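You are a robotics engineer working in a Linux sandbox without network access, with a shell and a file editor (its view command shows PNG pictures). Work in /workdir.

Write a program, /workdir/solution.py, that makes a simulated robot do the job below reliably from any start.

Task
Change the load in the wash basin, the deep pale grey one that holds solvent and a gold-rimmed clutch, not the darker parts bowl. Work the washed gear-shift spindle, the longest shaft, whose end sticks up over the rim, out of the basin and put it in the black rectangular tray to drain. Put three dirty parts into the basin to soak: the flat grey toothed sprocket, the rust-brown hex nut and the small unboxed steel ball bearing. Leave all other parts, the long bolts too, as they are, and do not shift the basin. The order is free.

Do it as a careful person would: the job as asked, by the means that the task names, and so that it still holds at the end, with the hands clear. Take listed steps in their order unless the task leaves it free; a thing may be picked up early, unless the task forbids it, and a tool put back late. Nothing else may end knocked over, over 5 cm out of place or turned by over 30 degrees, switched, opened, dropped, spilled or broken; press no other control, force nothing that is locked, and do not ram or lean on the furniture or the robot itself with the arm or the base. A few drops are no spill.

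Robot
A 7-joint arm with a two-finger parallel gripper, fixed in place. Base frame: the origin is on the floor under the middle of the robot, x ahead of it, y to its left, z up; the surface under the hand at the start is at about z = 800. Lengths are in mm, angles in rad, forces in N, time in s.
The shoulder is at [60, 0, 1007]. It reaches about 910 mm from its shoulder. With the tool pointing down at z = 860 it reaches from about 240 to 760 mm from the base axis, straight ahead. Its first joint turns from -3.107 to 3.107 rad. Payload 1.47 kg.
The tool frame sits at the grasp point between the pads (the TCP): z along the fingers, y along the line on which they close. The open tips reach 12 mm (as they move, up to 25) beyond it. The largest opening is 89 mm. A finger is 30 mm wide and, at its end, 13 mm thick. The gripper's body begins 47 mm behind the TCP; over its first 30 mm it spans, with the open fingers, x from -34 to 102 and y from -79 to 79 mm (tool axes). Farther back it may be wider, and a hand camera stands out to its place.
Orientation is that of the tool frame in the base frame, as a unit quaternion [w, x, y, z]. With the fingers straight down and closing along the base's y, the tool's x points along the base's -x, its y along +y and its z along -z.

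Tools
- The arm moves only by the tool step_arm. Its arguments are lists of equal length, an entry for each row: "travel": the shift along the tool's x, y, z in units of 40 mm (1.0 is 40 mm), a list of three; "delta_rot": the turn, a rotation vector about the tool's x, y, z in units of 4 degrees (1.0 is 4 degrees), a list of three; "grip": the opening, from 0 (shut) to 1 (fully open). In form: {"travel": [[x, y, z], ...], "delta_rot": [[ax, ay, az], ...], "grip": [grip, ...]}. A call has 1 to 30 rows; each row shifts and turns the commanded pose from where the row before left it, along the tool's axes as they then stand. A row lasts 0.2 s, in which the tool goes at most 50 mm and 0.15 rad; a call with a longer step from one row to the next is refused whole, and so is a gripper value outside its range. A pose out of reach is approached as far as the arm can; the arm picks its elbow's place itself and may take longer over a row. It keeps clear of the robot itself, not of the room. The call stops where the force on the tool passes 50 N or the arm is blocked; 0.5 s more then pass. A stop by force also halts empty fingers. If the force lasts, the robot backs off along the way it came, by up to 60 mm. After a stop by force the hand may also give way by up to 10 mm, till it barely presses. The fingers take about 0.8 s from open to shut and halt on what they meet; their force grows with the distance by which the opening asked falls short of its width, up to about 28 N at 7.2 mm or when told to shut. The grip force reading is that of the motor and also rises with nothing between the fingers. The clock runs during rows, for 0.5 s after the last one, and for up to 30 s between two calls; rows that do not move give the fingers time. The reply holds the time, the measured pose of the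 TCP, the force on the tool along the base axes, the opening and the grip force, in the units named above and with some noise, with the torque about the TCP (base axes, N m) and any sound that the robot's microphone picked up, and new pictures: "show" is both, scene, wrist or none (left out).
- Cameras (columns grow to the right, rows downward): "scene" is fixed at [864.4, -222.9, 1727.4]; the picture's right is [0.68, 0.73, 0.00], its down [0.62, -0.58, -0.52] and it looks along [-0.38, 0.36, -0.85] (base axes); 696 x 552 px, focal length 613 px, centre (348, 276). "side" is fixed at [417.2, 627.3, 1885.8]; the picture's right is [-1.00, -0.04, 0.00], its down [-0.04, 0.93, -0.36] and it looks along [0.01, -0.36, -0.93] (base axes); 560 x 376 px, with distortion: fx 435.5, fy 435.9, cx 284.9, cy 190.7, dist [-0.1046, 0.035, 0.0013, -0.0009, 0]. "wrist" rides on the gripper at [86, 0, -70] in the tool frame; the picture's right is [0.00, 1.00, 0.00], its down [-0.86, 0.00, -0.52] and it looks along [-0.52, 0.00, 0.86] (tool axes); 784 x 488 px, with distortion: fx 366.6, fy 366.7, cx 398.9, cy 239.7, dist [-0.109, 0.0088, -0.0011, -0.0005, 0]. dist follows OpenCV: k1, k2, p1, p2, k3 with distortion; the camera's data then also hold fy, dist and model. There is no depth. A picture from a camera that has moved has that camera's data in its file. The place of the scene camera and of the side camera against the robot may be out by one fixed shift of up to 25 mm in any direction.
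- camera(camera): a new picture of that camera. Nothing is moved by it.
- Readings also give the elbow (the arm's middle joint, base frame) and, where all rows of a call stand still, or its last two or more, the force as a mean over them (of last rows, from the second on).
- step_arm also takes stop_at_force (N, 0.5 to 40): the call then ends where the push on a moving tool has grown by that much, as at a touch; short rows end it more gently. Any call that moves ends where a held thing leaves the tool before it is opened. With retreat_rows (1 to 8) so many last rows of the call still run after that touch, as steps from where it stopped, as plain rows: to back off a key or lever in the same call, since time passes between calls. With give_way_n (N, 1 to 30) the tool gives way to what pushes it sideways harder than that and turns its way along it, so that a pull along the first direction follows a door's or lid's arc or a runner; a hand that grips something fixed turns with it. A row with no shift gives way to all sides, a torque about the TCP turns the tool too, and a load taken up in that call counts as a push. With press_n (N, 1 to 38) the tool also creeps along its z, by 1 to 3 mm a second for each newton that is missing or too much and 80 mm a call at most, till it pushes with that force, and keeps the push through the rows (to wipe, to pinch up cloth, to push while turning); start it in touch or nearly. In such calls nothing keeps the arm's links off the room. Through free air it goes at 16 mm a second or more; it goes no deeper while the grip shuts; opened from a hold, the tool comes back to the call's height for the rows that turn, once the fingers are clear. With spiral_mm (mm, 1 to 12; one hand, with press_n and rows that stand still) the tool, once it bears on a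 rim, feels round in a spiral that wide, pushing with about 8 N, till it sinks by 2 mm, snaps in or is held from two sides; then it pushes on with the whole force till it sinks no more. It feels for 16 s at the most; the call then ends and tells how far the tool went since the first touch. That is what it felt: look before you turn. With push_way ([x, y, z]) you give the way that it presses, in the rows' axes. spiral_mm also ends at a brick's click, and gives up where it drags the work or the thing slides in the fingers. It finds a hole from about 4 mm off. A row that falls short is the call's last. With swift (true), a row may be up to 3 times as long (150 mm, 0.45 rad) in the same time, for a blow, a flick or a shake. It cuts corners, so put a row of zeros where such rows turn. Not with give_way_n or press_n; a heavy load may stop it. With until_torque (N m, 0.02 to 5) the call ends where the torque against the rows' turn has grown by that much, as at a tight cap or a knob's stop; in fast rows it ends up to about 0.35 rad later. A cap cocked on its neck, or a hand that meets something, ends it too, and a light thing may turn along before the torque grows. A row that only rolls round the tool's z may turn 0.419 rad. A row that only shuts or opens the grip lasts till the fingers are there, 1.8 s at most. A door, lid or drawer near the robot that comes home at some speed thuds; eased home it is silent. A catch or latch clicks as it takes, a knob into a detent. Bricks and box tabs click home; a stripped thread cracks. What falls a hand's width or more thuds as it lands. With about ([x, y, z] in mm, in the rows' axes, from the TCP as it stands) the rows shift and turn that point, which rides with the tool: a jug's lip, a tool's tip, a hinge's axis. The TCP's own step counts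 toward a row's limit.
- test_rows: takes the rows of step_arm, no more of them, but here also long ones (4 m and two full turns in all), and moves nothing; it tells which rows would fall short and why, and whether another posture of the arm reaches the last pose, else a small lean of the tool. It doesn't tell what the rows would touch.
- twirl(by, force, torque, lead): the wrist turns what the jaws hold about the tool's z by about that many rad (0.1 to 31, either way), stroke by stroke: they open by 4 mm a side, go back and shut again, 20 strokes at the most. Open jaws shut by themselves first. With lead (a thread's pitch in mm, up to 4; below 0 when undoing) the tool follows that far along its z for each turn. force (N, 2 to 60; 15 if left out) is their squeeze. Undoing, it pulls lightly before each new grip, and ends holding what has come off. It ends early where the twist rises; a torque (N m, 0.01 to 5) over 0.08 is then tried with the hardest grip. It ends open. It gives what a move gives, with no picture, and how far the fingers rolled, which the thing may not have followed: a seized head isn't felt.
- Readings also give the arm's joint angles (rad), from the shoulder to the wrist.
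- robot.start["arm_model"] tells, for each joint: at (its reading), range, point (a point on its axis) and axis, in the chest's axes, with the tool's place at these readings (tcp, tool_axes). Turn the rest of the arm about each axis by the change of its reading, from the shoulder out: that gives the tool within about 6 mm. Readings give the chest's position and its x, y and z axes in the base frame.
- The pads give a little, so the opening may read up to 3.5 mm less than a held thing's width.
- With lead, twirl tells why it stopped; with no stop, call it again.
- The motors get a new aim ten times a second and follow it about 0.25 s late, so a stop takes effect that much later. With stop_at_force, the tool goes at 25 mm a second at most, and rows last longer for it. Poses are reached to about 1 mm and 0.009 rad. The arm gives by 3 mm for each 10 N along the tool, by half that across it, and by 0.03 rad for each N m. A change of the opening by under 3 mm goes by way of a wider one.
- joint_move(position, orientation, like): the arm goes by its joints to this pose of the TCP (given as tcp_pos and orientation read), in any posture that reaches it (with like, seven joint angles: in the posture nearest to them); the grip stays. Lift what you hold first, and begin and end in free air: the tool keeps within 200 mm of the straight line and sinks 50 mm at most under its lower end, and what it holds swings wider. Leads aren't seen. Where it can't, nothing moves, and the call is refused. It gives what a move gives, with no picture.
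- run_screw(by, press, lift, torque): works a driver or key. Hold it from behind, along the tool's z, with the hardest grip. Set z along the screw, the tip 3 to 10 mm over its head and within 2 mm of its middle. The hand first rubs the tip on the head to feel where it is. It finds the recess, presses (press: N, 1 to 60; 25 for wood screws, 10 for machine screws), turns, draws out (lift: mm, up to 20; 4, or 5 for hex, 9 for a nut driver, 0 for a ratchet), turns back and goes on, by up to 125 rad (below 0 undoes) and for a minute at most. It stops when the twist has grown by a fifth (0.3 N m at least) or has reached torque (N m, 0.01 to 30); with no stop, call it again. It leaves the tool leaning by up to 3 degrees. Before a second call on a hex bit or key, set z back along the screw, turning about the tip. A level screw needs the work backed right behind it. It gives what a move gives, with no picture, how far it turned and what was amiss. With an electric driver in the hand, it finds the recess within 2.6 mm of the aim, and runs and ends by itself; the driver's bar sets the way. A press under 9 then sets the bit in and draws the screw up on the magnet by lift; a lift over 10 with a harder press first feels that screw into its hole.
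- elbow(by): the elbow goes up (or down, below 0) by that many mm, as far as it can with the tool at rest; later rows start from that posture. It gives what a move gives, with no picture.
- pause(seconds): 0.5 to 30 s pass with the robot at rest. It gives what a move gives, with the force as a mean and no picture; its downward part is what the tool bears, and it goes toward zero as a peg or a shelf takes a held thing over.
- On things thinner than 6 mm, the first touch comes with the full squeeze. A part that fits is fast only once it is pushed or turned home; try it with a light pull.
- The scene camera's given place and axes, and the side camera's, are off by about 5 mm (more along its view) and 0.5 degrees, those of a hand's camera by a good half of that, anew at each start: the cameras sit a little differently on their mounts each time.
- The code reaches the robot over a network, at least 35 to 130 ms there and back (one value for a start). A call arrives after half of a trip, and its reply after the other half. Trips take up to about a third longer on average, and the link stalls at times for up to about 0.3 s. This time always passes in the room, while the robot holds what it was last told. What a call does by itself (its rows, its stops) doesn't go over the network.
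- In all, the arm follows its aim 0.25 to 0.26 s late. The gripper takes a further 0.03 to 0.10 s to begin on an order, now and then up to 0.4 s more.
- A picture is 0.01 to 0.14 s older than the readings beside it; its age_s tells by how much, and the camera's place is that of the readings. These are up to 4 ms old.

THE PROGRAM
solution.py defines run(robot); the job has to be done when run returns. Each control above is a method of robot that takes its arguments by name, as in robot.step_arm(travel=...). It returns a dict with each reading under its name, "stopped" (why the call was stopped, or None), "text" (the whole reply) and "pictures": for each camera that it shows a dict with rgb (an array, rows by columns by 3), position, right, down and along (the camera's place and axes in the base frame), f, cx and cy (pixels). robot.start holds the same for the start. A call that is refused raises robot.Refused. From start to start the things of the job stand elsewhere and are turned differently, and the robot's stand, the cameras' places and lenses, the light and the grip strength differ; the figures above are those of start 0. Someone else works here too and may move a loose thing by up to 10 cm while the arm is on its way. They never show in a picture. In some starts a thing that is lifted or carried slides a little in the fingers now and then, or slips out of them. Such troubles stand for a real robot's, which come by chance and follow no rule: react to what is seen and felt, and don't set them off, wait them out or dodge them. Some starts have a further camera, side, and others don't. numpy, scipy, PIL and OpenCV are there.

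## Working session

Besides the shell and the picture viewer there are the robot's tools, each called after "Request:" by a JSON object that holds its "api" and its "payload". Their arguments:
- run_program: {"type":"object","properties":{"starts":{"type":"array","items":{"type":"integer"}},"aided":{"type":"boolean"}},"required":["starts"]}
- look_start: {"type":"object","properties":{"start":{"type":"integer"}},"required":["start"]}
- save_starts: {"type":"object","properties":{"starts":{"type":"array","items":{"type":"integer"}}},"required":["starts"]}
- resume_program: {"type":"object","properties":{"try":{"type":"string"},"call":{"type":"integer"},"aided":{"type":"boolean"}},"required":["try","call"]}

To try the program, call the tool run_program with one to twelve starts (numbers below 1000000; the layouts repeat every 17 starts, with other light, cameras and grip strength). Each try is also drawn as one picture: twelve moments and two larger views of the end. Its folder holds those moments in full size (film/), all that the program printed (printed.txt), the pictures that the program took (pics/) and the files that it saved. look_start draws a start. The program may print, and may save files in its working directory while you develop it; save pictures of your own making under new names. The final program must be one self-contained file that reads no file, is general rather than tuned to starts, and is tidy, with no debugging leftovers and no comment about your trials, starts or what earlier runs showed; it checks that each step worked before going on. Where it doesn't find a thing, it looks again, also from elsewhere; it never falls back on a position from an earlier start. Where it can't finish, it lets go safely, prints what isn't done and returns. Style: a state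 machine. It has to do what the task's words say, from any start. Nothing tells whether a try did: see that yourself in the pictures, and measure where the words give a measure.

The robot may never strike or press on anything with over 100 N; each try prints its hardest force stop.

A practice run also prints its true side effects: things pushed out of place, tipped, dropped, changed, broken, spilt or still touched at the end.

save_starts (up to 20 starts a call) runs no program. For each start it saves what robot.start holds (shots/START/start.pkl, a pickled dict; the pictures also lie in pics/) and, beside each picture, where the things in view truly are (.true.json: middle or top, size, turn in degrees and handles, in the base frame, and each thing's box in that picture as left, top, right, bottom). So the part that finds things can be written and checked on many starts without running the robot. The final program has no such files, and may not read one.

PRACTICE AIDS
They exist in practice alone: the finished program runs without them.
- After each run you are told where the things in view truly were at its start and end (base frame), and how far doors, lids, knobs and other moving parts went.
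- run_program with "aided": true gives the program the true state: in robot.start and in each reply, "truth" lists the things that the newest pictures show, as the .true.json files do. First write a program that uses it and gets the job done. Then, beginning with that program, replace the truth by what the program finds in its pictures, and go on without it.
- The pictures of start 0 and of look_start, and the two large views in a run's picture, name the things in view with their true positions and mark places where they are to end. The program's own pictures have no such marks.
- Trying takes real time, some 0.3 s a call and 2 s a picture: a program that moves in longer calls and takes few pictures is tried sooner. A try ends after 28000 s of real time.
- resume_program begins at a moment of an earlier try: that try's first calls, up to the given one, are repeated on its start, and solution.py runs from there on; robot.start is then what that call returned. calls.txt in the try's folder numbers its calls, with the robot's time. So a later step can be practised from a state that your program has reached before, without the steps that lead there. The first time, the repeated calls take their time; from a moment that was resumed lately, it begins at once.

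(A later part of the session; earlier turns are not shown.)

```bash
cd /workdir; cat dev/src/a_core.py dev/src/b_hand.py
```

```text
"""Change the load of the wash basin: spindle out into the tray, three dirty parts in.

Lengths are in mm and angles in degrees unless a name says otherwise; places are in the base frame.
"""
import copy
import itertools
from collections import Counter
from dataclasses import dataclass
from enum import Enum, auto

import cv2
import numpy as np
from scipy import ndimage
from scipy.spatial.transform import Rotation

UP = np.array([0.0, 0.0, 1.0])
BENCH = 800.0


# ---------------------------------------------------------------- geometry

def unit(v):
    return v / np.maximum(np.linalg.norm(v, axis=-1, keepdims=True), 1e-9)


def dot(a, b):
    return np.sum(a * b, axis=-1)


def heading(degrees):
    """The level unit vector of a compass direction."""
    a = np.radians(degrees)
    return np.stack([np.cos(a), np.sin(a), np.zeros_like(a)], -1)


def turned(rotation_vectors):
    return Rotation.from_rotvec(rotation_vectors, degrees=True).as_matrix()


def placed(points, origin, axes):
    """Points of a body in the base frame, for one pose or for many."""
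    return origin[..., None, :] + points @ np.swapaxes(axes, -1, -2)


def segment(a, b, step):
    return np.linspace(a, b, int(np.linalg.norm(np.subtract(b, a)) / step) + 2)


def straight(a, b, step):
    """Points and tangents of a straight edge."""
    points = segment(a, b, step)
    return points, np.broadcast_to(unit(points[-1] - points[0]), points.shape)


def circle(radius, height=0.0, count=60):
    """Points and tangents of a level circle round the origin."""
    angles = np.arange(count) * 360 / count
    return radius * heading(angles) + height * UP, heading(angles + 90)


def joined(*outlines):
    return tuple(np.vstack(part) for part in zip(*outlines))


def minimise(cost, guess, spread, rounds=14, count=120):
    """Cross-entropy search. cost takes a row for each candidate; gives the best row and its cost."""
    random = np.random.default_rng(0)
    best = mean = np.array(guess, float)
    cover = np.diag(np.square(np.array(spread, float)))
    for _ in range(rounds):
        tried = random.multivariate_normal(mean, cover, count, method="eigh")
        tried[0] = best
        costs = cost(tried)
        elite = tried[np.argsort(costs)[:count // 7]]
        best, mean = elite[0], elite.mean(0)
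        cover = 0.75 * np.cov(elite.T) + 0.25 * cover
    return best, float(costs.min())


def explore(cost, low, high, count=3000, keep=3):
    """Searches a whole box: the best few of many random candidates are refined."""
    tried = np.random.default_rng(0).uniform(low, high, (count, len(low)))
    costs = np.concatenate([cost(rows) for rows in np.array_split(tried, count // 250)])
    spread = np.subtract(high, low) / 14
    return min((minimise(cost, tried[k], spread) for k in np.argsort(costs)[:keep]), key=lambda fit: fit[1])


# ---------------------------------------------------------------- pictures

def edge_field(rgb, thin):
    """Edge directions as doubled-angle vectors, of nearly unit length on any clear edge."""
    light = np.sqrt(rgb.mean(2) + 10)
    smooth = cv2.GaussianBlur(np.dstack([light, (rgb[..., 0] - rgb[..., 2]) / light]), (0, 0), 0.8)
    gx, gy = cv2.Sobel(smooth, cv2.CV_32F, 1, 0) / 8, cv2.Sobel(smooth, cv2.CV_32F, 0, 1) / 8
    stronger = np.argmax(gx * gx + gy * gy, 2)[..., None]
    gx, gy = (np.take_along_axis(g, stronger, 2)[..., 0] for g in (gx, gy))
    size = np.hypot(gx, gy) + 1e-6
    weight = size ** 2 / (size ** 2 + 0.15 ** 2)
    if thin:
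        v, u = np.indices(size.shape, np.float32)
        ahead, behind = (cv2.remap(size, u + k * gx / size, v + k * gy / size, cv2.INTER_LINEAR)
                         for k in (1, -1))
        weight *= np.clip(1 + 4 * (size - np.maximum(ahead, behind)) / size, 0, 1)
    return np.dstack([gx * gx - gy * gy, 2 * gx * gy]) * (weight / size ** 2)[..., None]


class View:
    """A picture with its camera. offset corrects the camera's place, along its own axes."""

    def __init__(self, picture, offset=np.zeros(3)):
        self.rgb = np.asarray(picture["rgb"], np.float32)
        self.grey = self.rgb.mean(2)
        self.axes = np.array([picture["right"], picture["down"], picture["along"]], float)
        self.eye = np.array(picture["position"], float) + offset @ self.axes
        self.lens = np.array([[picture["f"], 0, picture["cx"]],
                              [0, picture.get("fy", picture["f"]), picture["cy"]], [0, 0, 1.0]])
        self.dist = np.array(picture.get("dist", np.zeros(5)), float)
        self.clear = np.ones(self.grey.shape, np.float32)
        self.blurred = {}

    def pixels(self, points):
        local = ((points - self.eye) @ self.axes.T).astype(np.float32)
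        depth = np.maximum(local[..., 2], 1)
        x, y = np.clip(local[..., 0] / depth, -1.7, 1.7), np.clip(local[..., 1] / depth, -1.7, 1.7)
        k1, k2, p1, p2, k3 = self.dist.tolist()
        r = x * x + y * y
        gain = np.maximum(1 + r * (k1 + r * (k2 + r * k3)), 0.7)
        u = x * gain + 2 * p1 * x * y + p2 * (r + 2 * x * x)
        v = y * gain + 2 * p2 * x * y + p1 * (r + 2 * y * y)
        (fx, _, cx), (_, fy, cy) = self.lens[:2].tolist()
        return np.stack([fx * u + cx, fy * v + cy], -1)

    def rays(self, pixels):
        flat = cv2.undistortPoints(np.array(pixels, float).reshape(-1, 1, 2), self.lens, self.dist)
        return unit(np.insert(flat[:, 0], 2, 1, axis=1) @ self.axes)

    def read(self, layer, points):
        """A layer of the picture at points in space (an array of rows of them); 0 outside it."""
        return cv2.remap(layer, self.pixels(points), None, cv2.INTER_LINEAR)

    def without(self, *bodies):
        """This view, disregarding what convex bodies with the given corners cover."""
        view = copy.copy(self)
        view.clear, view.blurred = self.clear.copy(), {}
        for corners in bodies:
            hull = cv2.convexHull(self.pixels(corners).round().astype(np.int32))
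            cv2.fillConvexPoly(view.clear, hull, 0)
            cv2.polylines(view.clear, [hull], True, 0, 9)
        return view

    def change_since(self, earlier):
        """For each pixel, whether it differs from what an earlier view from the same pose showed."""
        v, u = np.indices(self.grey.shape)
        rays = self.rays(np.dstack([u, v])).reshape(self.rgb.shape)
        points = self.eye + rays * ((BENCH + 30 - self.eye[2]) / np.minimum(rays[..., 2:], -0.1))
        now, then = (np.log(cv2.GaussianBlur(rgb, (0, 0), 1) + 15) for rgb in (self.rgb, earlier.read(earlier.rgb, points)))
        seen = cv2.erode(self.clear * earlier.read(earlier.clear, points), np.ones((7, 7)), borderValue=0) > 0.99
        shade = np.clip(128 + 100 * (now - then), 0, 255).astype(np.uint8)
        now -= (cv2.medianBlur(shade, 121) - 128.0) / 100
        near = np.ones((3, 3))
        differs = np.maximum(now - cv2.dilate(then, near), cv2.erode(then, near) - now).max(2) > 0.13
        labels, _ = ndimage.label(ndimage.binary_closing(differs & seen, iterations=2))
        return (labels > 0) & (np.bincount(labels.ravel())[labels] > 40)

    def where_changed(self, earlier):
        """This view, disregarding all that looks as it did in an earlier view from the same pose."""
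        view = self.without()
        view.clear *= ndimage.binary_fill_holes(ndimage.binary_dilation(self.change_since(earlier), iterations=6))
        return view

    def support(self, points, tangents, blur):
        """For each point of an outline, how well an edge of the picture runs along it (-1 to 1)."""
        if blur not in self.blurred:
            field = edge_field(self.rgb, thin=True) * self.clear[..., None]
            self.blurred[blur] = cv2.GaussianBlur(field, (0, 0), blur) * (0.8 + 0.9 * blur)
        here = self.pixels(points)
        a, b = np.moveaxis(unit(self.pixels(points + tangents) - here), -1, 0)
        field = cv2.remap(self.blurred[blur], here, None, cv2.INTER_LINEAR)
        return np.clip(field[..., 0] * (b * b - a * a) - 2 * field[..., 1] * a * b, -1, 1)


class Chart:
    """A square, level grid of places round a centre, to look at pictures from straight above."""

    def __init__(self, centre, half, step):
        self.step = step
        ticks = np.arange(-round(half / step), round(half / step) + 1) * step
        x, y = np.meshgrid(ticks, ticks)
        self.places = np.stack([x, y, np.zeros_like(x)], -1) + centre

    def at(self, layer, points, outside=0.0):
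        """A layer of the chart under points (an array of rows of them)."""
        cells = ((points - self.places[0, 0])[..., :2] / self.step).astype(np.float32)
        return cv2.remap(layer.astype(np.float32), cells, None, cv2.INTER_LINEAR, borderValue=outside)

    def peaks(self, score, apart, count):
        """The places and values of the highest local peaks of a layer."""
        rows, columns = np.nonzero(score == ndimage.maximum_filter(score, int(apart / self.step)))
        order = np.argsort(-score[rows, columns])[:count]
        return [(self.places[r, c], score[r, c]) for r, c in zip(rows[order], columns[order])]

    def edges(self, view):
        field = edge_field(view.read(view.rgb, self.places), thin=False)
        return field * cv2.erode(view.read(view.clear, self.places), np.ones((5, 5)))[..., None]

    def match(self, field, outline, blur):
        """How well an edge field follows a level outline centred on each place."""
        points, tangents = outline
        reach = int((np.abs(points[:, :2]).max() + 3 * blur) / self.step) + 2
        columns, rows = (points[:, :2] / self.step + reach).round().astype(int).T
        a, b = tangents[:, 0], tangents[:, 1]
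        score = 0
        for channel, weights in enumerate((b * b - a * a, -2 * a * b)):
            kernel = np.zeros((2 * reach + 1,) * 2, np.float32)
            np.add.at(kernel, (rows, columns), weights / len(points))
            kernel = cv2.GaussianBlur(kernel, (0, 0), blur / self.step)
            score += cv2.filter2D(field[..., channel], -1, kernel, borderType=cv2.BORDER_CONSTANT)
        return score


def fit_outline(views, outline, guess, spread, blurs=(2.5, 1.0)):
    """Fits the parameters of outline(parameters, view) to the edges of the views."""
    for blur in blurs:
        def cost(rows):
            return -np.mean([view.support(*outline(rows, view), blur).mean(-1) for view in views], 0)
        guess, misfit = minimise(cost, guess, spread)
        spread = np.multiply(spread, 0.35)
    return guess, -misfit


# ---------------------------------------------------------------- the hand's shape

FULL_OPENING = 89.0
CAMERA_MOUNT = np.array([86.0, 0.0, -70.0])
MIRROR = np.array([1, -1, 1])
OPEN_FINGER_PROFILE = np.array([(15, 52.9, -18), (15, 51.2, 9.3), (15, 44.4, 9.3),
                                (-15, 44.6, 10.6), (-15, 44.5, -22)])


def tip_reach(opening):
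    """How far the finger tips stand beyond the TCP; they swing on 55 mm links."""
    return np.sqrt(55 ** 2 - (opening / 2 - 9) ** 2) - 30


def box_shell(xs, ys, zs, step=12):
    ticks = [np.linspace(a, b, int(np.ceil((b - a) / step)) + 1) for a, b in (xs, ys, zs)]
    grid = np.stack(np.meshgrid(*ticks, indexing="ij"), -1)
    outside = np.ones(grid.shape[:3], bool)
    outside[1:-1, 1:-1, 1:-1] = False
    return grid[outside]


def finger_shape(opening):
    """Points on the finger at +y, in the tool frame."""
    points = []
    for back in (0, 6, 13, 21, 30, 39, 48, 57, 66):
        inner, outer = max(0, back - 48), 6.5 + 0.45 * back
        points += [(x, opening / 2 + y, tip_reach(opening) - back)
                   for x in (-15, -5, 5, 15) for y in (inner, outer)]
    return np.array(points)


def hand_shape(opening):
    """Points on the whole hand, in the tool frame."""
    side = np.vstack([finger_shape(opening), box_shell((-7, 7), (62, 79), (-62, -42)),
                      box_shell((-7, 7), (72, 86), (-88, -60))])
    body = box_shell((-23, 23), (-53, 53), (-150, -47), 14)
    body[:, 0] *= 1 + (-47 - body[:, 2]) / 160
    return np.vstack([side, side * MIRROR, body, box_shell((-57, -33), (-15, 15), (-122, -80), 15),
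                      box_shell((74, 112), (-16, 16), (-100, -64), 16)])


def tool_axes(compass, lean, roll=0.0):
    """The tool leaning from straight down towards a compass direction, the camera on that side."""
    angles = np.stack(np.broadcast_arrays(compass, -lean, -roll), -1)
    return Rotation.from_euler("ZYZ", angles, degrees=True).as_matrix() * [1, -1, -1]


def camera_offset(shots):
    """How far the hand camera sits from its given place, from the open fingers' silhouettes."""
    mount = np.mean([(picture["position"] - place) @ axes for picture, place, axes in shots], 0)
    pose = {name: np.mean([picture[name] @ axes for picture, _, axes in shots], 0)
            for name in ("right", "down", "along")}
    view = View(dict(shots[0][0], position=mount, rgb=np.mean([s[0]["rgb"] for s in shots], 0), **pose))
    light = cv2.GaussianBlur(np.log(view.grey + 8), (0, 0), 1)
    corners = OPEN_FINGER_PROFILE
    points = np.vstack([np.linspace(a, b, 12)[1:-1] for a, b in zip(corners, corners[1:])])
    tangents = np.repeat(unit(np.diff(corners, axis=0)), 10, 0)
    points, tangents = joined((points, tangents), (points * MIRROR, -tangents * MIRROR))
    offset = np.zeros(3)
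    for gap, spread in ((16, 4), (6, 2), (2, 0.7)):
        def cost(rows):
            shifted = points - (rows @ view.axes)[:, None]
            here = view.pixels(shifted)
            out = gap * unit(view.pixels(shifted + tangents) - here)[..., ::-1] * np.float32([-1, 1])
            inside, outside = (cv2.remap(light, here + side, None, cv2.INTER_LINEAR,
                                         borderMode=cv2.BORDER_REPLICATE) for side in (-out, out))
            return np.tanh(inside - outside).mean(-1)
        offset, misfit = minimise(cost, offset, [spread] * 3)
    return offset if misfit < -0.3 else np.zeros(3)


def wrist_view(picture, place, axes, opening, offset):
    fingers = [placed(finger_shape(opening) * side, place, axes) for side in (1, MIRROR)]
    return View(picture, offset).without(*fingers)
```

```bash
cd /workdir; cat dev/src/c_find.py
```

```text
# ---------------------------------------------------------------- the things: shapes and finders

def cylinder_gap(points, centre, axis, radius, half_length):
    """Signed distance from points to a solid cylinder."""
    offset = points - centre
    along = offset @ axis
    out = np.sqrt(np.maximum(dot(offset, offset) - along ** 2, 0)) - radius
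    over = np.abs(along) - half_length
    return np.hypot(np.maximum(out, 0), np.maximum(over, 0)) + np.minimum(np.maximum(out, over), 0)


def wall_gap(out, height, foot, top, rim_width):
    """Distance to a flaring wall with a rolled rim, in its cross-section (outward, upward)."""
    dx, dz = np.subtract(top, foot)
    share = np.clip(((out - foot[0]) * dx + (height - foot[1]) * dz) / (dx * dx + dz * dz), 0, 1)
    wall = np.hypot(out - foot[0] - share * dx, height - foot[1] - share * dz) - 2
    rim = np.hypot(out - np.clip(out, top[0] + 3, top[0] + rim_width - 5), height - top[1]) - 5
    return np.minimum(wall, rim)


@dataclass
class Basin:
    """The wash basin; origin is the middle of its foot."""
    origin: np.ndarray
    RIM, HEIGHT, FLOOR_RADIUS, FLOOR = 121.0, 92.0, 89.0, 4.0
    OUTLINE = joined(circle(121.2, 90.8), circle(107.8, 92.5), circle(94.5, 14))

    def radius_of(self, points):
        return np.linalg.norm((points - self.origin)[..., :2], axis=-1)

    def gap(self, points):
        height = points[..., 2] - self.origin[2]
        return np.minimum(wall_gap(self.radius_of(points), height, (91, 2), (111, 87), 11),
                          height - self.FLOOR)

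    def refit(self, views):
        points, tangents = self.OUTLINE
        shift, score = fit_outline(
            views, lambda rows, _: (points + self.origin + np.insert(rows, 2, 0, 1)[:, None], tangents),
            [0, 0], [4, 4])
        return Basin(self.origin + np.append(shift, 0)), score

    def shown_by(self, view):
        points, tangents = self.OUTLINE
        s = view.support(points[None] + self.origin, tangents, 2.5).mean(); log('basin shown', s)
        return s > 0.03


def basin_candidates(views):
    """Round vessels of the basin's size, the palest first."""
    chart = Chart(np.array([550, 0, BENCH + Basin.HEIGHT]), 750, 2.5)
    found = []
    for view in views:
        for place, score in chart.peaks(chart.match(chart.edges(view), circle(Basin.RIM, 0, 200), 2), 150, 2):
            basin = Basin(place - Basin.HEIGHT * UP)
            wall = view.read(view.grey, basin.origin + circle(102, 70)[0][None])
            found.append((score * np.mean(wall) / np.mean(view.grey), basin))
    found.sort(key=lambda item: -item[0])
    distinct = []
    for _, basin in found:
        if all(other.radius_of(basin.origin) > 100 for other in distinct):
            distinct.append(basin)
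    return distinct


@dataclass
class Clutch:
    """The clutch in the basin; centre is the middle of its gold rim."""
    centre: np.ndarray
    axis: np.ndarray

    def gap(self, points):
        return np.min([cylinder_gap(points, self.centre - depth * self.axis, self.axis, radius, half)
                       for depth, radius, half in ((18, 56, 13), (5, 53, 5), (0, 28, 10))], 0)


def find_clutch(views, basin):
    """Fits the gold rim, first by its colour and then by its edges. None if there is no such rim."""
    def ring(rows, outline):
        axes = turned(np.insert(rows[:, 3:], 2, 0, 1))
        return placed(outline[0], rows[:, :3], axes), outline[1] @ np.swapaxes(axes, 1, 2)

    gold = []
    for view in views:
        yellow = 3 * (view.rgb[..., 1] - view.rgb[..., 2]) / (view.rgb.sum(2) + 30)
        yellow -= np.median(view.read(yellow, basin.origin + circle(106, 75)[0][None]))
        gold.append(cv2.GaussianBlur(np.clip(yellow / 0.1 - 0.8, 0, 1) * np.clip(view.grey / 45 - 0.9, 0, 1), (0, 0), 5))

    def cost(rows):
        points = ring(rows, circle(46, 0, 30))[0]
        return -np.mean([view.read(layer, points).mean(-1) for view, layer in zip(views, gold)], 0)

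    middle, span = np.r_[basin.origin + 50 * UP, 0, 0], np.array([55, 55, 35, 50, 50])
    guess, misfit = explore(cost, middle - span, middle + span)
    if misfit > -0.45:
        return None
    rim = joined(circle(53.2), circle(39))
    row, _ = fit_outline(views, lambda rows, _: ring(rows, rim), guess, [1.5] * 5)
    return Clutch(row[:3], turned(np.append(row[3:], 0))[:, 2])


def rounded_rectangle(half_x, half_y, corner, height, step=9):
    pieces = []
    for quarter, (sx, sy) in enumerate(((1, 1), (-1, 1), (-1, -1), (1, -1))):
        angles = 90 * quarter + np.array([22.5, 45, 67.5])
        middle = np.array([sx * (half_x - corner), sy * (half_y - corner), height])
        pieces.append((middle + corner * heading(angles), heading(angles + 90)))
    for side in (1, -1):
        for a, b in (((side * half_x, corner - half_y, height), (side * half_x, half_y - corner, height)),
                     ((corner - half_x, side * half_y, height), (half_x - corner, side * half_y, height))):
            pieces.append(straight(a, b, step))
    return joined(*pieces)


@dataclass
class Tray:
    """The drain tray; origin is the middle of its floor, and the long sides run along its y."""
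    origin: np.ndarray
    axes: np.ndarray
    HALF, CORNER, HEIGHT = np.array([110.0, 161.0]), 22.0, 47.0
    OUTLINE = joined(rounded_rectangle(121, 171, 27, 45), rounded_rectangle(111, 161.5, 23, 0))

    def section(self, points):
        """How far points lie outside the floor's edge, and how high above the floor."""
        local = (points - self.origin) @ self.axes
        past = np.abs(local[..., :2]) - (self.HALF - self.CORNER)
        out = np.linalg.norm(np.maximum(past, 0), axis=-1) + np.minimum(past.max(-1), 0) - self.CORNER
        return out, local[..., 2]

    def wall_gap(self, points):
        return wall_gap(*self.section(points), (2, 0), (12, 42), 13)

    def on_floor(self, points):
        """The points of the floor's plane straight under or over the given ones."""
        return points - (self.section(points)[1] / self.axes[2, 2])[..., None] * UP

    def holds(self, points):
        out, height = self.section(points)
        return out.max() < 8 and height.max() < self.HEIGHT + 10

    def shown_by(self, view):
        points, tangents = self.OUTLINE
        s = view.support(placed(points, self.origin, self.axes)[None], tangents @ self.axes.T, 4.0).mean(); log('tray shown', s)
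        return s > 0.01

    def walls(self):
        """The corners of the walls and rim, in short pieces."""
        corners = self.HALF * np.array([(1, 1), (-1, 1), (-1, -1), (1, -1), (1, 1)])
        foot = np.vstack([segment(a, b, 40)[:-1] for a, b in zip(corners, corners[1:])])
        rings = [np.insert(foot * (1 + out / self.HALF), 2, height, axis=1)
                 for out, height in ((-3, 0), (10, self.HEIGHT), (25, self.HEIGHT), (25, self.HEIGHT - 8))]
        sections = placed(np.stack(rings, 1), self.origin, self.axes)
        return np.hstack([sections, np.roll(sections, 1, 0)])

    def refit(self, views, spread=3.0):
        def outline(rows, _):
            axes = turned(rows[:, 3:]) @ self.axes
            return (placed(self.OUTLINE[0], self.origin + rows[:, :3], axes),
                    self.OUTLINE[1] @ np.swapaxes(axes, 1, 2))
        row, score = fit_outline(views, outline, np.zeros(6), spread * np.array([1, 1, 1, 0.6, 0.6, 0.4]),
                                 (4, 2, 1))
        return Tray(self.origin + row[:3], turned(row[3:]) @ self.axes), score


def tray_candidates(views):
    """Rectangles of the tray's size, the clearest first."""
    chart = Chart(np.array([550, 0, BENCH + 5 + Tray.HEIGHT]), 750, 3)
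    field = sum(chart.edges(view) for view in views)
    field /= np.maximum(sum(view.read(view.clear, chart.places) for view in views), 1)[..., None]
    points, tangents = rounded_rectangle(126, 176, 32, 0, 3)
    yaws = np.arange(-90, 90, 3)
    scores = np.array([chart.match(field, (points @ axes.T, tangents @ axes.T), 4)
                       for axes in turned(yaws[:, None] * UP)])
    return [Tray(place - Tray.HEIGHT * UP, turned(chart.at(yaws[scores.argmax(0)], place[None, None])[0, 0] * UP))
            for place, _ in chart.peaks(scores.max(0), 120, 3)]


@dataclass
class Spindle:
    """The spindle; origin is its plain end, its x runs to the splined end and its z along the hooked arm."""
    origin: np.ndarray
    axes: np.ndarray
    LENGTH, COLLAR, RADIUS, COLLAR_RADIUS, ARM = 230.0, 169.0, 6.3, 8.3, 40.0
    BONES = np.vstack([segment((4, 0, 0), (226, 0, 0), 9), segment((168, 0, 9), (168, 0, 36), 9), [(150, 0, 31)]])

    def bones(self):
        """Points along shaft and arm; the metal lies within about RADIUS of them."""
        return placed(self.BONES, self.origin, self.axes)

    def point(self, along):
        return self.origin + along * self.axes[:, 0]

    def gap(self, points):
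        return np.min([np.linalg.norm(points - bone, axis=-1) for bone in self.bones()], 0) - self.RADIUS - 1


def spindle_marks():
    """Rows of (along, sideways, towards the eye, 1 if the edge runs crosswise, weight).

    The spindle's outline counts for it; edges that run on beside or beyond it count against it.
    """
    def sides(first, last, radius, step, weight):
        return [(s, side * radius, 0, 0, weight) for s in np.arange(first, last, step) for side in (1, -1)]

    def end(along, radius):
        return [(along, k * radius, radius * np.sqrt(1 - k * k), 1, 1) for k in (-0.5, 0, 0.5)]

    marks = np.array(sides(5, 98, 6.6, 10, 1) + sides(5, 98, 14, 20, -1)
                     + sides(102, 158, 6.3, 6, 1.5) + sides(102, 158, 10.5, 12, -2)
                     + sides(162, 179, 8.3, 5, 1.5) + sides(184, 230, 5.5, 6, 1.5) + sides(184, 230, 9.5, 12, -2)
                     + end(0, 3) + end(160, 8.3) + end(179, 8.3) + end(230, 2)
                     + sides(237, 260, 5.5, 10, -2) + sides(-28, -6, 6.3, 10, -2))
    marks[:, 4] /= marks[marks[:, 4] > 0, 4].sum()
    return marks


SPINDLE_MARKS = spindle_marks()


def spindle_scores(views, origin, direction, blur, marks=SPINDLE_MARKS):
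    """How well the views show spindles with these plain ends and directions (0 to 1)."""
    total = 0
    for view in views:
        across = unit(np.cross(direction, origin - view.eye))
        frame = np.stack([direction, across, np.cross(direction, across)], -2)
        support = view.support(origin[:, None] + marks[:, :3] @ frame, frame[:, marks[:, 3].astype(int)], blur)
        total += np.maximum(support, 0) @ marks[:, 4]
    return total / len(views)


def shaft_lines(views, centre, radius):
    """Guesses for the spindle's axis, from pairs of straight edges in two views: points and directions."""
    edges = []
    for view in views:
        lines = cv2.createLineSegmentDetector().detect((16 * np.sqrt(view.grey)).astype(np.uint8))[0]
        lines = np.zeros((0, 2, 2)) if lines is None else lines.reshape(-1, 2, 2)
        u, v = lines.mean(1).astype(int).T
        lines = lines[view.clear[v, u] > 0]
        lines = lines[np.argsort(-np.linalg.norm(lines[:, 0] - lines[:, 1], axis=1))[:90]]
        edges.append(view.rays(lines).reshape(-1, 2, 3))
    points, directions = [], []
    for (one, a), (two, b) in itertools.combinations(zip(views, edges), 2):
        i, j, side_a, side_b = (index.ravel() for index in np.meshgrid(range(len(a)), range(len(b)), (1, -1), (1, -1)))
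        na, nb = unit(np.cross(a[:, 0], a[:, 1]))[i], unit(np.cross(b[:, 0], b[:, 1]))[j]
        direction = np.cross(na, nb)
        keep = np.linalg.norm(direction, axis=1) > 0.12
        i, j, side_a, side_b, na, nb = (x[keep] for x in (i, j, side_a, side_b, na, nb))
        direction, middle = unit(direction[keep]), unit(a[i].sum(1))
        eye = one.eye + Spindle.RADIUS * side_a[:, None] * na
        point = eye + middle * ((dot(nb, two.eye - eye) + Spindle.RADIUS * side_b) / dot(nb, middle))[:, None]
        keep = ((np.linalg.norm((point - centre)[:, :2], axis=1) < radius) & (np.abs(direction[:, 2]) < 0.85)
                & (point[:, 2] > BENCH - 5) & (point[:, 2] < BENCH + 140)
                & (dot(unit(point - two.eye), unit(b[j].sum(1))) > 0.93))
        points.append(point[keep])
        directions.append(direction[keep])
    return np.vstack(points), np.vstack(directions)


def refit_spindle(views, origin, direction, spread=2.0):
    def line(rows):
        way = unit(direction + rows[:, 3:] / 80)
        return origin + 150 * direction + rows[:, :3] - 150 * way, way

    row = np.zeros(6)
    for blur, size in ((1.6, spread), (1.0, spread / 2)):
        row, misfit = minimise(lambda rows: -spindle_scores(views, *line(rows), blur), row, [size] * 6, 10, 90)
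    return -misfit, *(x[0] for x in line(row[None]))


def with_arm(views, origin, direction):
    """The spindle on this axis, turned so that its hooked arm fits the views, and how well that fits."""
    down = unit(np.cross(direction, np.cross(direction, UP)))
    arms = turned(np.arange(-108, 109, 4)[:, None] * direction) @ down
    axes = np.stack([np.broadcast_to(direction, arms.shape), np.cross(arms, direction), arms], -1)
    corners = np.array([(160.5, 0, 9), (160.5, 0, 27), (144, 0, 26), (144, 0, 33),
                        (160, 0, 38), (172, 0, 37), (174, 0, 9)])
    points, tangents = joined(*[straight(a, b, 3) for a, b in zip(corners, corners[1:])])
    points = placed(points, origin, axes)
    support, seen = 0, 0.3
    for view in views:
        face_on = np.abs(axes[:, :, 1] @ unit(origin + Spindle.COLLAR * direction - view.eye))
        support += face_on * view.support(points, tangents @ np.swapaxes(axes, 1, 2), 1.6).mean(1)
        seen += face_on
    score = support / seen - (points[..., 2].min(1) < BENCH - 4)
    best = np.argmax(score - 0.1 * arms[:, 2])
    return Spindle(origin, axes[best]), score[best]


def find_spindle(views, centre, radius):
    """The spindle within a radius of a place, from three or more views; None if it isn't there."""
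    points, directions = shaft_lines(views, centre, radius)
    strip = np.array([(s, side * out, 0, 0, weight) for s in range(-48, 49, 12) for side in (1, -1)
                      for out, weight in ((Spindle.RADIUS, 1), (12, -0.7))])
    if not len(points):
        return None
    strong = spindle_scores(views, points[:30000], directions[:30000], 1.6, strip)
    slide = np.tile(np.arange(0, Spindle.LENGTH, 4.0), 2)[:, None]
    signs = np.repeat([1, -1], len(slide) // 2)[:, None]
    guesses = []
    for k in np.argsort(-strong)[:120]:
        way = signs * directions[k]
        origin = points[k] - slide * way
        scores = spindle_scores(views, origin, way, 1.6)
        guesses.append((scores.max(), origin[scores.argmax()], way[scores.argmax()]))
    guesses.sort(key=lambda guess: -guess[0])
    fits = []
    for _, origin, direction in guesses[:8]:
        score, origin, direction = refit_spindle(views, origin, direction)
        spindle, arm_score = with_arm(views, origin, direction)
        fits.append((score + 0.4 * arm_score, spindle))
    score, spindle = max(fits, key=lambda fit: fit[0])
    find_spindle.score = score; find_spindle.all=np.array([f[0] for f in fits])
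    return spindle if score > 0.25 else None
```

```bash
cd /workdir; cat dev/src/d_parts.py dev/src/f_arm.py
```

```text
def polar_kernel(chart, radius):
    ticks = np.arange(-int(radius / chart.step) - 1, int(radius / chart.step) + 2) * chart.step
    x, y = np.meshgrid(ticks, ticks)
    return np.hypot(x, y), np.arctan2(y, x)


def band(distance, radius, width):
    weight = np.exp(-((distance - radius) / width) ** 2)
    return weight / weight.sum()


def filtered(layer, kernel):
    return cv2.filter2D(layer, -1, kernel.astype(np.float32))


def rings(*radii):
    return joined(*[circle(radius, 0, 120) for radius in radii])


def sprocket_likeness(chart, view):
    """Fourteen teeth round a hub with concentric edges."""
    light = np.log(view.read(view.grey, chart.places) + 10)
    distance, angle = polar_kernel(chart, 33)
    rim = band(distance, 27.8, 1.8)
    teeth = np.hypot(filtered(light, rim * np.cos(14 * angle)), filtered(light, rim * np.sin(14 * angle)))
    fine = light - cv2.GaussianBlur(light, (0, 0), 5 / chart.step)
    teeth /= np.sqrt(filtered(fine * fine, rim).clip(0)) + 0.02
    hub = chart.match(chart.edges(view), rings(9.5, 9.5, 13.5, 22), 0.8)
    return np.minimum(1.7 * teeth, 0.8 * teeth + 0.8 * hub)


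def bearing_likeness(chart, view):
    """Two bright races with a duller shield between them, and nothing concentric beyond."""
    light = np.log(view.read(view.grey, chart.places) + 10)
    distance, _ = polar_kernel(chart, 18)
    shield = filtered(light, band(distance, 11.7, 1))
    races = np.minimum(*(filtered(light, band(distance, radius, 0.8)) - shield for radius in (8.6, 14.6)))
    field = chart.edges(view)
    round_edges = np.minimum(chart.match(field, rings(7.3, 9.8), 0.8), chart.match(field, rings(13.7, 16), 0.8))
    beyond = np.maximum(chart.match(field, rings(22), 1), 0)
    rusty = filtered(rust_layer(chart, view), band(distance, 9, 2))
    return 0.8 * round_edges - 0.3 * beyond + 0.3 * np.tanh(races / 0.06) - 0.6 * rusty


def rust_layer(chart, view):
    rgb = view.read(view.rgb, chart.places)
    red, green, blue = np.moveaxis(rgb, -1, 0) / (rgb.mean(2) + 20)
    orange = np.minimum(red - green - 0.5 * np.maximum(green - blue - 0.2, 0), 3 * (green - blue))
    return np.clip(orange / 0.15 - 0.7, 0, 1)


def nut_likeness(chart, view):
    """A rust-coloured patch of the nut's size that stands alone."""
    rust = rust_layer(chart, view)
    distance, _ = polar_kernel(chart, 28)
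    bore = chart.match(chart.edges(view), rings(5.5, 5.5, 10.8), 0.6)
    patch = filtered(rust, band(distance, 7.5, 2.5))
    return patch * (0.7 + 0.4 * bore) - 2 * filtered(rust, band(distance, 24, 3))


@dataclass(frozen=True)
class Part:
    name: str
    width: float
    thickness: float
    likeness: object
    convincing: float


PARTS = (Part("sprocket", 60.0, 7.0, sprocket_likeness, 0.52), Part("hex nut", 23.0, 12.0, nut_likeness, 0.55),
         Part("ball bearing", 32.0, 9.0, bearing_likeness, 0.62))


def sightings(part, view, centre, half, step):
    """Places where one view shows something like the part: (likeness, the middle of its top), best first."""
    chart = Chart(centre, half, step)
    steep = unit(view.eye - chart.places)[..., 2] > 0.62
    score = part.likeness(chart, view) * view.read(view.clear, chart.places) * steep
    return [(value, place) for place, value in chart.peaks(score, 30, 4)]


def part_leads(part, views):
    """The likeliest places for the part, from views over the bench."""
    seen = [found for view in views for found in sightings(part, view, view.eye * [1, 1, 0] + (BENCH + 13) * UP, 420, 1.0)]
    leads = []
    for score, place in sorted(seen, key=lambda found: -found[0]):
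        if score > 0.5 * part.convincing and all(np.linalg.norm(place - lead) > 30 for lead in leads):
            leads.append(place)
    return leads[:4]


def locate_part(part, views, near, half):
    """The middle of the part's top and its likeness, from views that look at it from different sides."""
    chart = Chart(near, half + 50, 0.5)
    layers = [part.likeness(chart, view) * view.read(view.clear, chart.places) for view in views]
    heights = near[2] + np.arange(-4, 60, 0.5)
    best = (-1.0, near)
    for first, layer in zip(views, layers):
        inside = np.linalg.norm(chart.places - near, axis=-1) < half
        for place, _ in chart.peaks(layer * inside, 20, 2):
            line = first.eye + (place - first.eye) * ((heights - first.eye[2]) / (near[2] - first.eye[2]))[:, None]
            crossings = [view.eye + (line - view.eye) * ((near[2] - view.eye[2]) / (heights - view.eye[2]))[:, None]
                         for view in views]
            score = np.mean([chart.at(other, points[None])[0] for other, points in zip(layers, crossings)], 0)
            best = max(best, (score.max(), line[score.argmax()]), key=lambda found: found[0])
    return best


def clutter(chart, views):
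    """Where something lies on the chart's surface: sharp edges that every view puts at the same place."""
    agreed = np.ones(chart.places.shape[:2], np.float32)
    for view in views:
        rgb = view.read(view.rgb, chart.places)
        light = np.sqrt(rgb.mean(2) + 10)
        sharp = 0
        for layer in (light, (rgb[..., 0] - rgb[..., 2]) / light):
            fine = cv2.GaussianBlur(layer, (0, 0), 0.8 / chart.step) - cv2.GaussianBlur(layer, (0, 0), 2.5 / chart.step)
            sharp = np.maximum(sharp, np.abs(fine))
        hidden = view.read(view.clear, chart.places) < 0.99
        agreed = np.minimum(agreed, np.where(hidden, 1, ndimage.maximum_filter(sharp, int(3 / chart.step))))
    labels, _ = ndimage.label(ndimage.binary_closing(agreed > 0.16, iterations=2))
    return (labels > 0) & (np.bincount(labels.ravel())[labels] * chart.step ** 2 > 70)


def basin_floor(chart, views):
    """Where the basin's floor is taken; bare floor is evenly dark under the solvent."""
    brush = cv2.getStructuringElement(cv2.MORPH_ELLIPSE, (int(13 / chart.step) | 1,) * 2)
    taken = True
    for view in views:
        light = np.log(cv2.GaussianBlur(view.read(view.grey, chart.places), (0, 0), 0.7 / chart.step) + 6)
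        stands_out = light - cv2.morphologyEx(light, cv2.MORPH_OPEN, brush) > 0.22
        bright = light > np.percentile(light, 12) + 1
        hidden = view.read(view.clear, chart.places) < 0.99
        taken &= cv2.morphologyEx((stands_out | bright | hidden).astype(np.uint8), cv2.MORPH_CLOSE, brush) > 0
    return taken


# ---------------------------------------------------------------- the arm

class Hindered(Exception):
    """A move that should have been free did not reach its end."""


class Slipped(Exception):
    """The held thing has left the fingers."""


class Arm:
    """Moves, grips and looks, in the base frame. A pose is a place and a matrix of axes."""

    def __init__(self, robot):
        self.robot, self.reading = robot, robot.start
        self.asked_opening = FULL_OPENING
        self.holding = False
        self.camera_offset = np.zeros(3)

    @property
    def pose(self):
        w, x, y, z = self.reading["orientation"]
        return np.array(self.reading["tcp_pos"], float), Rotation.from_quat([x, y, z, w]).as_matrix()

    @property
    def opening(self):
        return self.reading["opening"]

    def step(self, travel, turns, **options):
        grip = [self.asked_opening / FULL_OPENING] * len(travel)
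        self.reading = self.robot.step_arm(travel=travel, delta_rot=turns, grip=grip, **options)
        if self.holding and (self.opening < 3 or "left the tool" in (self.reading["stopped"] or "")):
            self.holding = False
            raise Slipped

    def follow(self, poses, pace=35.0, guard=None):
        """Goes through poses by pace mm a row. With a guard (N), tells whether a touch ended the move."""
        travel, turns = [], []
        for (place, axes), (goal, goal_axes) in zip([self.pose] + poses, poses):
            turn = Rotation.from_matrix(axes.T @ goal_axes).as_rotvec(degrees=True)
            count = int(max(np.linalg.norm(goal - place) / pace, np.linalg.norm(turn) / min(7, pace / 3))) + 1
            travel += ((goal - place) @ axes @ turned(np.arange(count)[:, None] * turn / count) / count / 40).tolist()
            turns += [(turn / count / 4).tolist()] * count
        travel, turns = travel + [[0, 0, 0]], turns + [[0, 0, 0]]
        for first in range(0, len(travel), 30):
            self.step(travel[first:first + 30], turns[first:first + 30], **({"stop_at_force": guard} if guard else {}))
            if guard and "force" in (self.reading["stopped"] or ""):
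                return True
            if self.reading["stopped"] or "out of reach" in self.reading["text"]:
                raise Hindered
        return False

    def shift(self, by, pace=35.0, guard=None):
        place, axes = self.pose
        return self.follow([(place + by, axes)], pace, guard)

    def trim(self, pose):
        """Takes out what a move has left of the way to a pose."""
        if np.linalg.norm(self.pose[0] - pose[0]) > 0.5 or np.abs(self.pose[1] - pose[1]).max() > 0.005:
            self.follow([pose])

    def unwind(self, pose, outward):
        """Goes to a pose in free air by the joints, with the elbow upright."""
        x, y, z, w = Rotation.from_matrix(pose[1]).as_quat().tolist()
        try:
            self.reading = self.robot.joint_move(position=pose[0].tolist(), orientation=[w, x, y, z],
                                                 like=[float(np.radians(outward)), 0, 0, 2, 0, 1.2, 0])
        except self.robot.Refused:
            pass

    def open(self, opening):
        self.asked_opening, self.holding = opening, False
        self.step([[0, 0, 0]], [[0, 0, 0]])

    def shut(self):
        self.open(0.0)
        self.holding = self.opening > 3

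    def shot(self):
        return self.robot.camera(camera="wrist")["pictures"]["wrist"], *self.pose

    def look(self):
        return wrist_view(*self.shot(), self.opening, self.camera_offset)
```

```bash
cd /workdir; cat dev/src/e_plan.py
```

```text
# ---------------------------------------------------------------- planning

CARRY_LEVEL = BENCH + Basin.HEIGHT + 20


def short_of(limit, value):
    return np.maximum(limit - value, 0)


def bearing_of(vector):
    return np.degrees(np.arctan2(vector[..., 1], vector[..., 0]))


class Clutter:
    """The distance to low things that lie on a chart's surface."""
    HEIGHT = 14.0

    def __init__(self, chart, taken):
        self.chart = chart
        self.distance = (ndimage.distance_transform_edt(~taken) - ndimage.distance_transform_edt(taken)) * chart.step

    def beside(self, points):
        return self.chart.at(self.distance, points, outside=50.0)

    def gap(self, points):
        height = points[..., 2] - self.chart.at(self.chart.places[..., 2], points, outside=BENCH)
        return np.maximum(self.beside(points), height - self.HEIGHT)


class Bench:
    """What is known of the work place, and the poses of the hand that suit it."""

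    def __init__(self, shoulder):
        self.shoulder = shoulder
        self.basin = self.clutch = self.tray = None

    def outward(self, place):
        return bearing_of(place - self.shoulder)

    def strain(self, place, axes):
        """0 where the arm takes a pose with ease; it grows with each mm or degree beyond that."""
        along = axes[..., 2]
        wrist = place - 247 * along - self.shoulder
        height = dot(wrist, along)
        aside = np.linalg.norm(wrist - height[..., None] * along, axis=-1) - 76
        from_column = np.linalg.norm((wrist + self.shoulder)[..., :2], axis=-1)
        twist = (bearing_of(axes[..., 0]) - self.outward(place) + 180) % 360 - 180
        return (short_of(7, 649 - np.hypot(height, aside)) + short_of(228, from_column)
                + short_of(np.abs(twist), 125))

    def basin_gap(self, points):
        return np.minimum(self.basin.gap(points), self.clutch.gap(points))

    def gap(self, points):
        """The distance to the basin, the clutch and the tray's walls."""
        return np.minimum(self.basin_gap(points), self.tray.wall_gap(points))

    def support(self, points):
        """The height of the surface under points: the tray's floor or the bench."""
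        return np.where(self.tray.section(points)[0] < 8, self.tray.on_floor(points)[..., 2], BENCH)

    def chart(self, centre, half):
        """A chart that lies just over the surface."""
        chart = Chart(centre, half, 1.0)
        chart.places[..., 2] = self.support(chart.places) + 4
        return chart

    def vantage(self, target, ahead, left, above):
        """The hand's pose that shows a target to its camera from an offset, or from as near it as the arm likes."""
        compass = self.outward(target)
        shift, tip = (x.ravel() for x in np.meshgrid(np.arange(-200.0, 101, 10), np.arange(-14.0, 15, 2)))
        eyes = target + (ahead + shift)[:, None] * heading(compass) + left * heading(compass + 90) + above * UP
        axes = tool_axes(compass, 23 - np.degrees(np.arctan2(ahead + shift, above)) + tip)
        places = eyes - axes @ CAMERA_MOUNT
        best = np.argmin(self.strain(places, axes) + 0.1 * np.abs(shift) + 0.1 * np.abs(tip))
        return places[best], axes[best]

    def crossing(self, start, goal, body):
        """Poses that swing a body (points in the tool frame) from over start to over goal, above all things."""
        ends = []
        for place, axes in (start, goal):
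            outward, tilt = self.outward(place), Rotation.align_vectors([axes[:, 2]], [-UP])[0]
            twist = (bearing_of(tilt.inv().apply(axes[:, 0])) - outward + 180) % 360 - 180
            ends.append([outward, np.linalg.norm((place - self.shoulder)[:2]), place[2], outward + twist,
                         *tilt.as_rotvec(degrees=True)])
        poses = []
        for outward, radius, height, compass, *tilt in np.linspace(*ends, 5):
            axes = turned(tilt) @ tool_axes(compass, 0)
            height = max(height, CARRY_LEVEL - (body @ axes[2]).min())
            shifts = np.arange(-80.0, 41, 4)
            places = self.shoulder * [1, 1, 0] + (radius + shifts)[:, None] * heading(outward) + height * UP
            poses.append((places[np.argmin(self.strain(places, axes[None]) + 0.3 * np.abs(shifts))], axes))
        return poses

    def way_up(self, place, axes, opening, load, girth):
        """Poses that take the hand and its load (points in the tool frame) up and clear of the basin."""
        hand, path, least = hand_shape(opening), [], np.inf
        for rise in (4, 6, 9, 12, 16, 20, 20, 25, 25, 25, 25):
            before = placed(load, place, axes)[:, 2]
            if path and before.min() - girth > CARRY_LEVEL:
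                break

            def poses(rows):
                return place + rows[:, :3], turned(rows[:, 3:] / 3) @ axes

            def gaps(rows):
                return self.gap(placed(load, *poses(rows))) - girth, self.gap(placed(hand, *poses(rows))).min(1)

            def cost(rows):
                heights = placed(load, *poses(rows))[..., 2]
                of_load, of_hand = gaps(rows)
                return (0.03 * (short_of(10, of_load) ** 2).sum(1) + 0.1 * short_of(10, of_load.min(1)) ** 2
                        + 0.15 * short_of(9, of_hand) ** 2 + 2 * self.strain(*poses(rows))
                        + 3 * short_of(before.min() + rise, heights.min(1))
                        + 3 * short_of(rise / 3, (heights - before).min(1))
                        + 0.5 * (rows ** 2).sum(1) / rise)

            row, _ = minimise(cost, [0, 0, rise, 0, 0, 0], [rise / 2] * 6, 10, 70)
            least = min(least, *(gap.min() for gap in gaps(row[None])))
            place, axes = (x[0] for x in poses(row[None]))
            path.append((place, axes))
        return path, least

    def spindle_grasp(self, spindle, opening, low_things):
        """The hand's pose round the collar or the bare shaft, and the least room on the way in."""
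        hand, shaft = hand_shape(opening), spindle.axes[:, 0]
        arm = spindle.bones()[Spindle.BONES[:, 2] > 12]
        down = unit(np.cross(shaft, np.cross(shaft, UP)))
        forward = shaft * np.sign(shaft @ heading(self.outward(spindle.origin)) + 0.3)

        def poses(rows):
            along, depth, pitch, roll = rows.T
            straight_in = turned(roll[:, None] * shaft) @ down
            y = np.cross(straight_in, forward)
            z = unit(straight_in + np.tan(np.radians(pitch))[:, None] * forward)
            return spindle.origin + along[:, None] * shaft - depth[:, None] * z, np.stack([np.cross(y, z), y, z], -1)

        def room(rows):
            place, axes = poses(rows)
            points = placed(hand, place, axes)
            gaps = [self.gap(points - back * axes[:, None, :, 2]).min(1) for back in (0, 20, 50)]
            gaps.append(np.min([np.linalg.norm(points[:, :150] - bone, axis=-1) for bone in arm], 0).min(1))
            gaps.append((points[..., 2] - self.support(points)).min(1) + 7)
            if low_things:
                gaps.append(low_things.gap(points).min(1) + 5)
            return np.min(gaps, 0)

        def cost(rows):
            along, depth, pitch, roll = rows.T
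            place, axes = poses(rows)
            off_seat = np.minimum(short_of(113, along) + short_of(along, 128), short_of(np.abs(along - Spindle.COLLAR), 3))
            return (short_of(8, room(rows)) + self.strain(place, axes) + self.strain(place - 70 * axes[..., 2], axes)
                    + 0.15 * off_seat + 0.01 * np.abs(along - 113) + 0.25 * short_of(depth, 13) + short_of(12, depth)
                    + 0.03 * np.abs(pitch) + 0.01 * np.abs(roll))

        row, _ = explore(cost, [110, 12, -30, -45], [182, 20, 40, 45], 1250, 2)
        return *(x[0] for x in poses(row[None])), room(row[None])[0]

    def tray_berth(self, held, opening, low_things):
        """The hand's pose that sets the held spindle (given in the tool frame) down on bare tray floor."""
        hand, tray = hand_shape(opening), self.tray
        at_rest = np.vstack([segment((0, 0, 0), (Spindle.LENGTH, 0, 0), 8),
                             [(s, side, 0) for s in (148, 160, 170) for side in (-10, 14, 26, 38)]])

        def layout(rows):
            x, y, yaw, swing = rows.T
            level = tray.axes @ turned(yaw[:, None] * UP)
            height = (Spindle.ARM - 3) * np.cos(np.radians(swing))
            slope = np.degrees(np.arcsin((height - 9) / Spindle.COLLAR))
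            axes = level @ Rotation.from_euler("YX", np.stack([-slope, 180 + swing], -1), degrees=True).as_matrix()
            end = tray.origin + np.stack([x, y, 0 * x], -1) @ tray.axes.T - Spindle.LENGTH / 2 * level[..., 0]
            sided = level * np.stack([1 + 0 * x, np.sign(swing), 1 + 0 * x], -1)[:, None]
            tool = axes @ held.axes.T
            return placed(at_rest, end, sided), end + 11 * tray.axes[:, 2] - tool @ held.origin, tool

        def floor_cost(rows):
            prints = layout(rows)[0]
            room = np.minimum(low_things.beside(prints), -tray.section(prints)[0]) - Spindle.RADIUS
            return 2 * short_of(4, room.min(1)) + 0.3 * short_of(16, room.min(1)) + short_of(16, room).mean(1)

        def cost(rows):
            _, place, axes = layout(rows)
            points = placed(hand, place, axes)
            room = np.min([tray.wall_gap(points), tray.section(points)[1] + 3, low_things.gap(points) + 3], 0).min(1)
            swing = np.abs(rows[:, 3])
            return (floor_cost(rows) + 2 * short_of(8, room) + self.strain(place, axes)
                    + 0.15 * short_of(55, swing) + short_of(25, swing) + short_of(swing, 75))

        tried = np.random.default_rng(0).uniform([-85, -70, 0, -1], [85, 70, 360, 1], (12000, 4))
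        tried[:, 3] = 45 * np.sign(tried[:, 3])
        tried = tried[np.argsort(floor_cost(tried))[:250]]
        row, _ = min((minimise(cost, guess, [6, 6, 3, 6], 10, 70) for guess in tried[np.argsort(cost(tried))[:6]]),
                     key=lambda fit: fit[1])
        self.dbg = row, _, layout(row[None])[0]
        return tuple(x[0] for x in layout(row[None])[1:])

    def part_grasp(self, part, foot, low_things, failed):
        """The opening and the hand's pose, finger tips on the surface, round a part that stands at foot."""
        normal = self.tray.axes[:, 2] if self.support(foot) > BENCH else UP
        level = Rotation.align_vectors([normal], [UP])[0].as_matrix()
        outward = self.outward(foot)
        best = (np.inf,)
        for play in (14, 10, 7):
            opening = part.width + play
            lean, roll = (x.ravel() for x in np.meshgrid(np.arange(-18.0, 31, 3), np.arange(-90.0, 91, 7.5)))
            axes = level @ tool_axes(outward, lean, roll)
            hand = hand_shape(opening)
            tips = hand[hand[:, 2] > tip_reach(opening) - 1]
            place = foot - axes[..., 2] * tip_reach(opening)
            place -= ((placed(tips, place, axes) - foot) @ normal).min(1)[:, None] * normal
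            swept = np.array([(x, side * y, tip_reach(opening)) for x in range(-15, 16, 5) for side in (1, -1)
                              for y in np.linspace(part.width / 2 + 2, opening / 2 + 9, 4)])
            room = low_things.beside(placed(swept, place, axes))
            cost = (2 * short_of(3, room).mean(1) + 0.3 * short_of(8, room).mean(1) + 0.5 * short_of(0, room.min(1))
                    + short_of(3, self.gap(placed(hand, place, axes)).min(1)) + self.strain(place, axes)
                    + 0.3 * np.abs(lean) + 0.004 * np.abs(roll) + 0.12 * (14 - play))
            for direction in failed:
                cost += 4 * (axes[..., 1] @ direction) ** 8
            k = np.argmin(cost)
            best = min(best, (cost[k], opening, place[k], axes[k]), key=lambda plan: plan[0])
        return best[1:]

    def landing_cost(self, part, chart, taken):
        """For each place of the basin's floor, how badly a part would lie there, or land near other things."""
        under_clutch = np.min([self.clutch.gap(chart.places + rise * UP) for rise in range(0, 70, 10)], 0) < 1
        from_wall = Basin.FLOOR_RADIUS - self.basin.radius_of(chart.places)
        loose = (taken & (from_wall > 4) & ~ndimage.binary_dilation(under_clutch, iterations=6)).astype(np.float32)
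        distance, _ = polar_kernel(chart, part.width / 2 + 25)
        beneath, round_about = distance < part.width / 2 + 3, np.exp(-short_of(distance, part.width / 2) / 10)
        return (45 * filtered(np.maximum(loose, under_clutch), beneath / beneath.sum())
                + 12 * filtered(loose, round_about / round_about.sum())
                + short_of(part.width / 2 - 1, from_wall))

    def relief(self, chart):
        """How low a point may come over each place of a chart and still keep clear of basin and clutch."""
        levels = np.arange(0, 125, 1.5)
        gaps = np.array([self.basin_gap(chart.places + level * UP) for level in levels])
        return [BENCH + 1 + ((gaps < margin) * levels[:, None, None]).max(0) for margin in (0.5, 2.5, 4.5)]

    def soaking_path(self, part, chart, taken, opening):
        """The poses that lower a held part as near as can be to bare floor of the basin."""
        depth = tip_reach(part.width) + 1
        load = np.vstack([circle(part.width / 2, depth - back, 12)[0] for back in (0, part.thickness)])
        body = np.vstack([hand_shape(opening), load])
        body = body[body[:, 2] > -100]
        landing = self.landing_cost(part, chart, taken)
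        around = Chart(self.basin.origin, 135, 1.5)
        reliefs = self.relief(around)
        upright = tool_axes(self.outward(self.basin.origin), 0)

        def poses(rows, relief):
            axes = turned(rows[:, 2:] * [1, 1, 0]) @ turned(rows[:, 4:] * UP) @ upright
            place = self.basin.origin + np.insert(rows[:, :2], 2, 0, axis=1) - depth * axes[..., 2]
            points = placed(body, place, axes)
            rise = (np.maximum(around.at(relief, points), BENCH + lowest) - points[..., 2]).max(1)
            return place + rise[:, None] * UP, axes

        def cost_over(relief):
            def cost(rows):
                place, axes = poses(rows, relief)
                foot = place + depth * axes[..., 2]
                return (chart.at(landing, foot[None], 50.0)[0] + 0.12 * (foot[:, 2] - BENCH) + self.strain(place, axes)
                        + 0.002 * dot(rows[:, 2:4], rows[:, 2:4]) + 0.003 * np.abs(rows[:, 4]))
            return cost

        for lowest in (12, 45, 70, 110):
            fits = []
            for (spot, _), first in itertools.product(chart.peaks(-landing, 25, 3), (0, 2)):
                middle, span = np.r_[(spot - self.basin.origin)[:2], 0, -20, 0], np.array([12, 12, 35, 30, 100])
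                row, misfit = explore(cost_over(reliefs[first]), middle - span, middle + span, 4000, 2)
                for relief in reliefs[first + 1:]:
                    row, misfit = minimise(cost_over(relief), row, [3, 3, 3, 3, 5], 10)
                fits.append((misfit, row))
            _,row=min(fits, key=lambda fit: fit[0])
            release = tuple(x[0] for x in poses(min(fits, key=lambda fit: fit[0])[1][None], reliefs[-1]))
            path, room = self.way_up(*release, opening, load, 0)
            self.dbg = release[0]+depth*release[1][:,2]-self.basin.origin, row[2:], round(_,1), round(room,1), [round(f[0],1) for f in fits]
            if room > 2:
                break
        return path[::-1] + [release]
```

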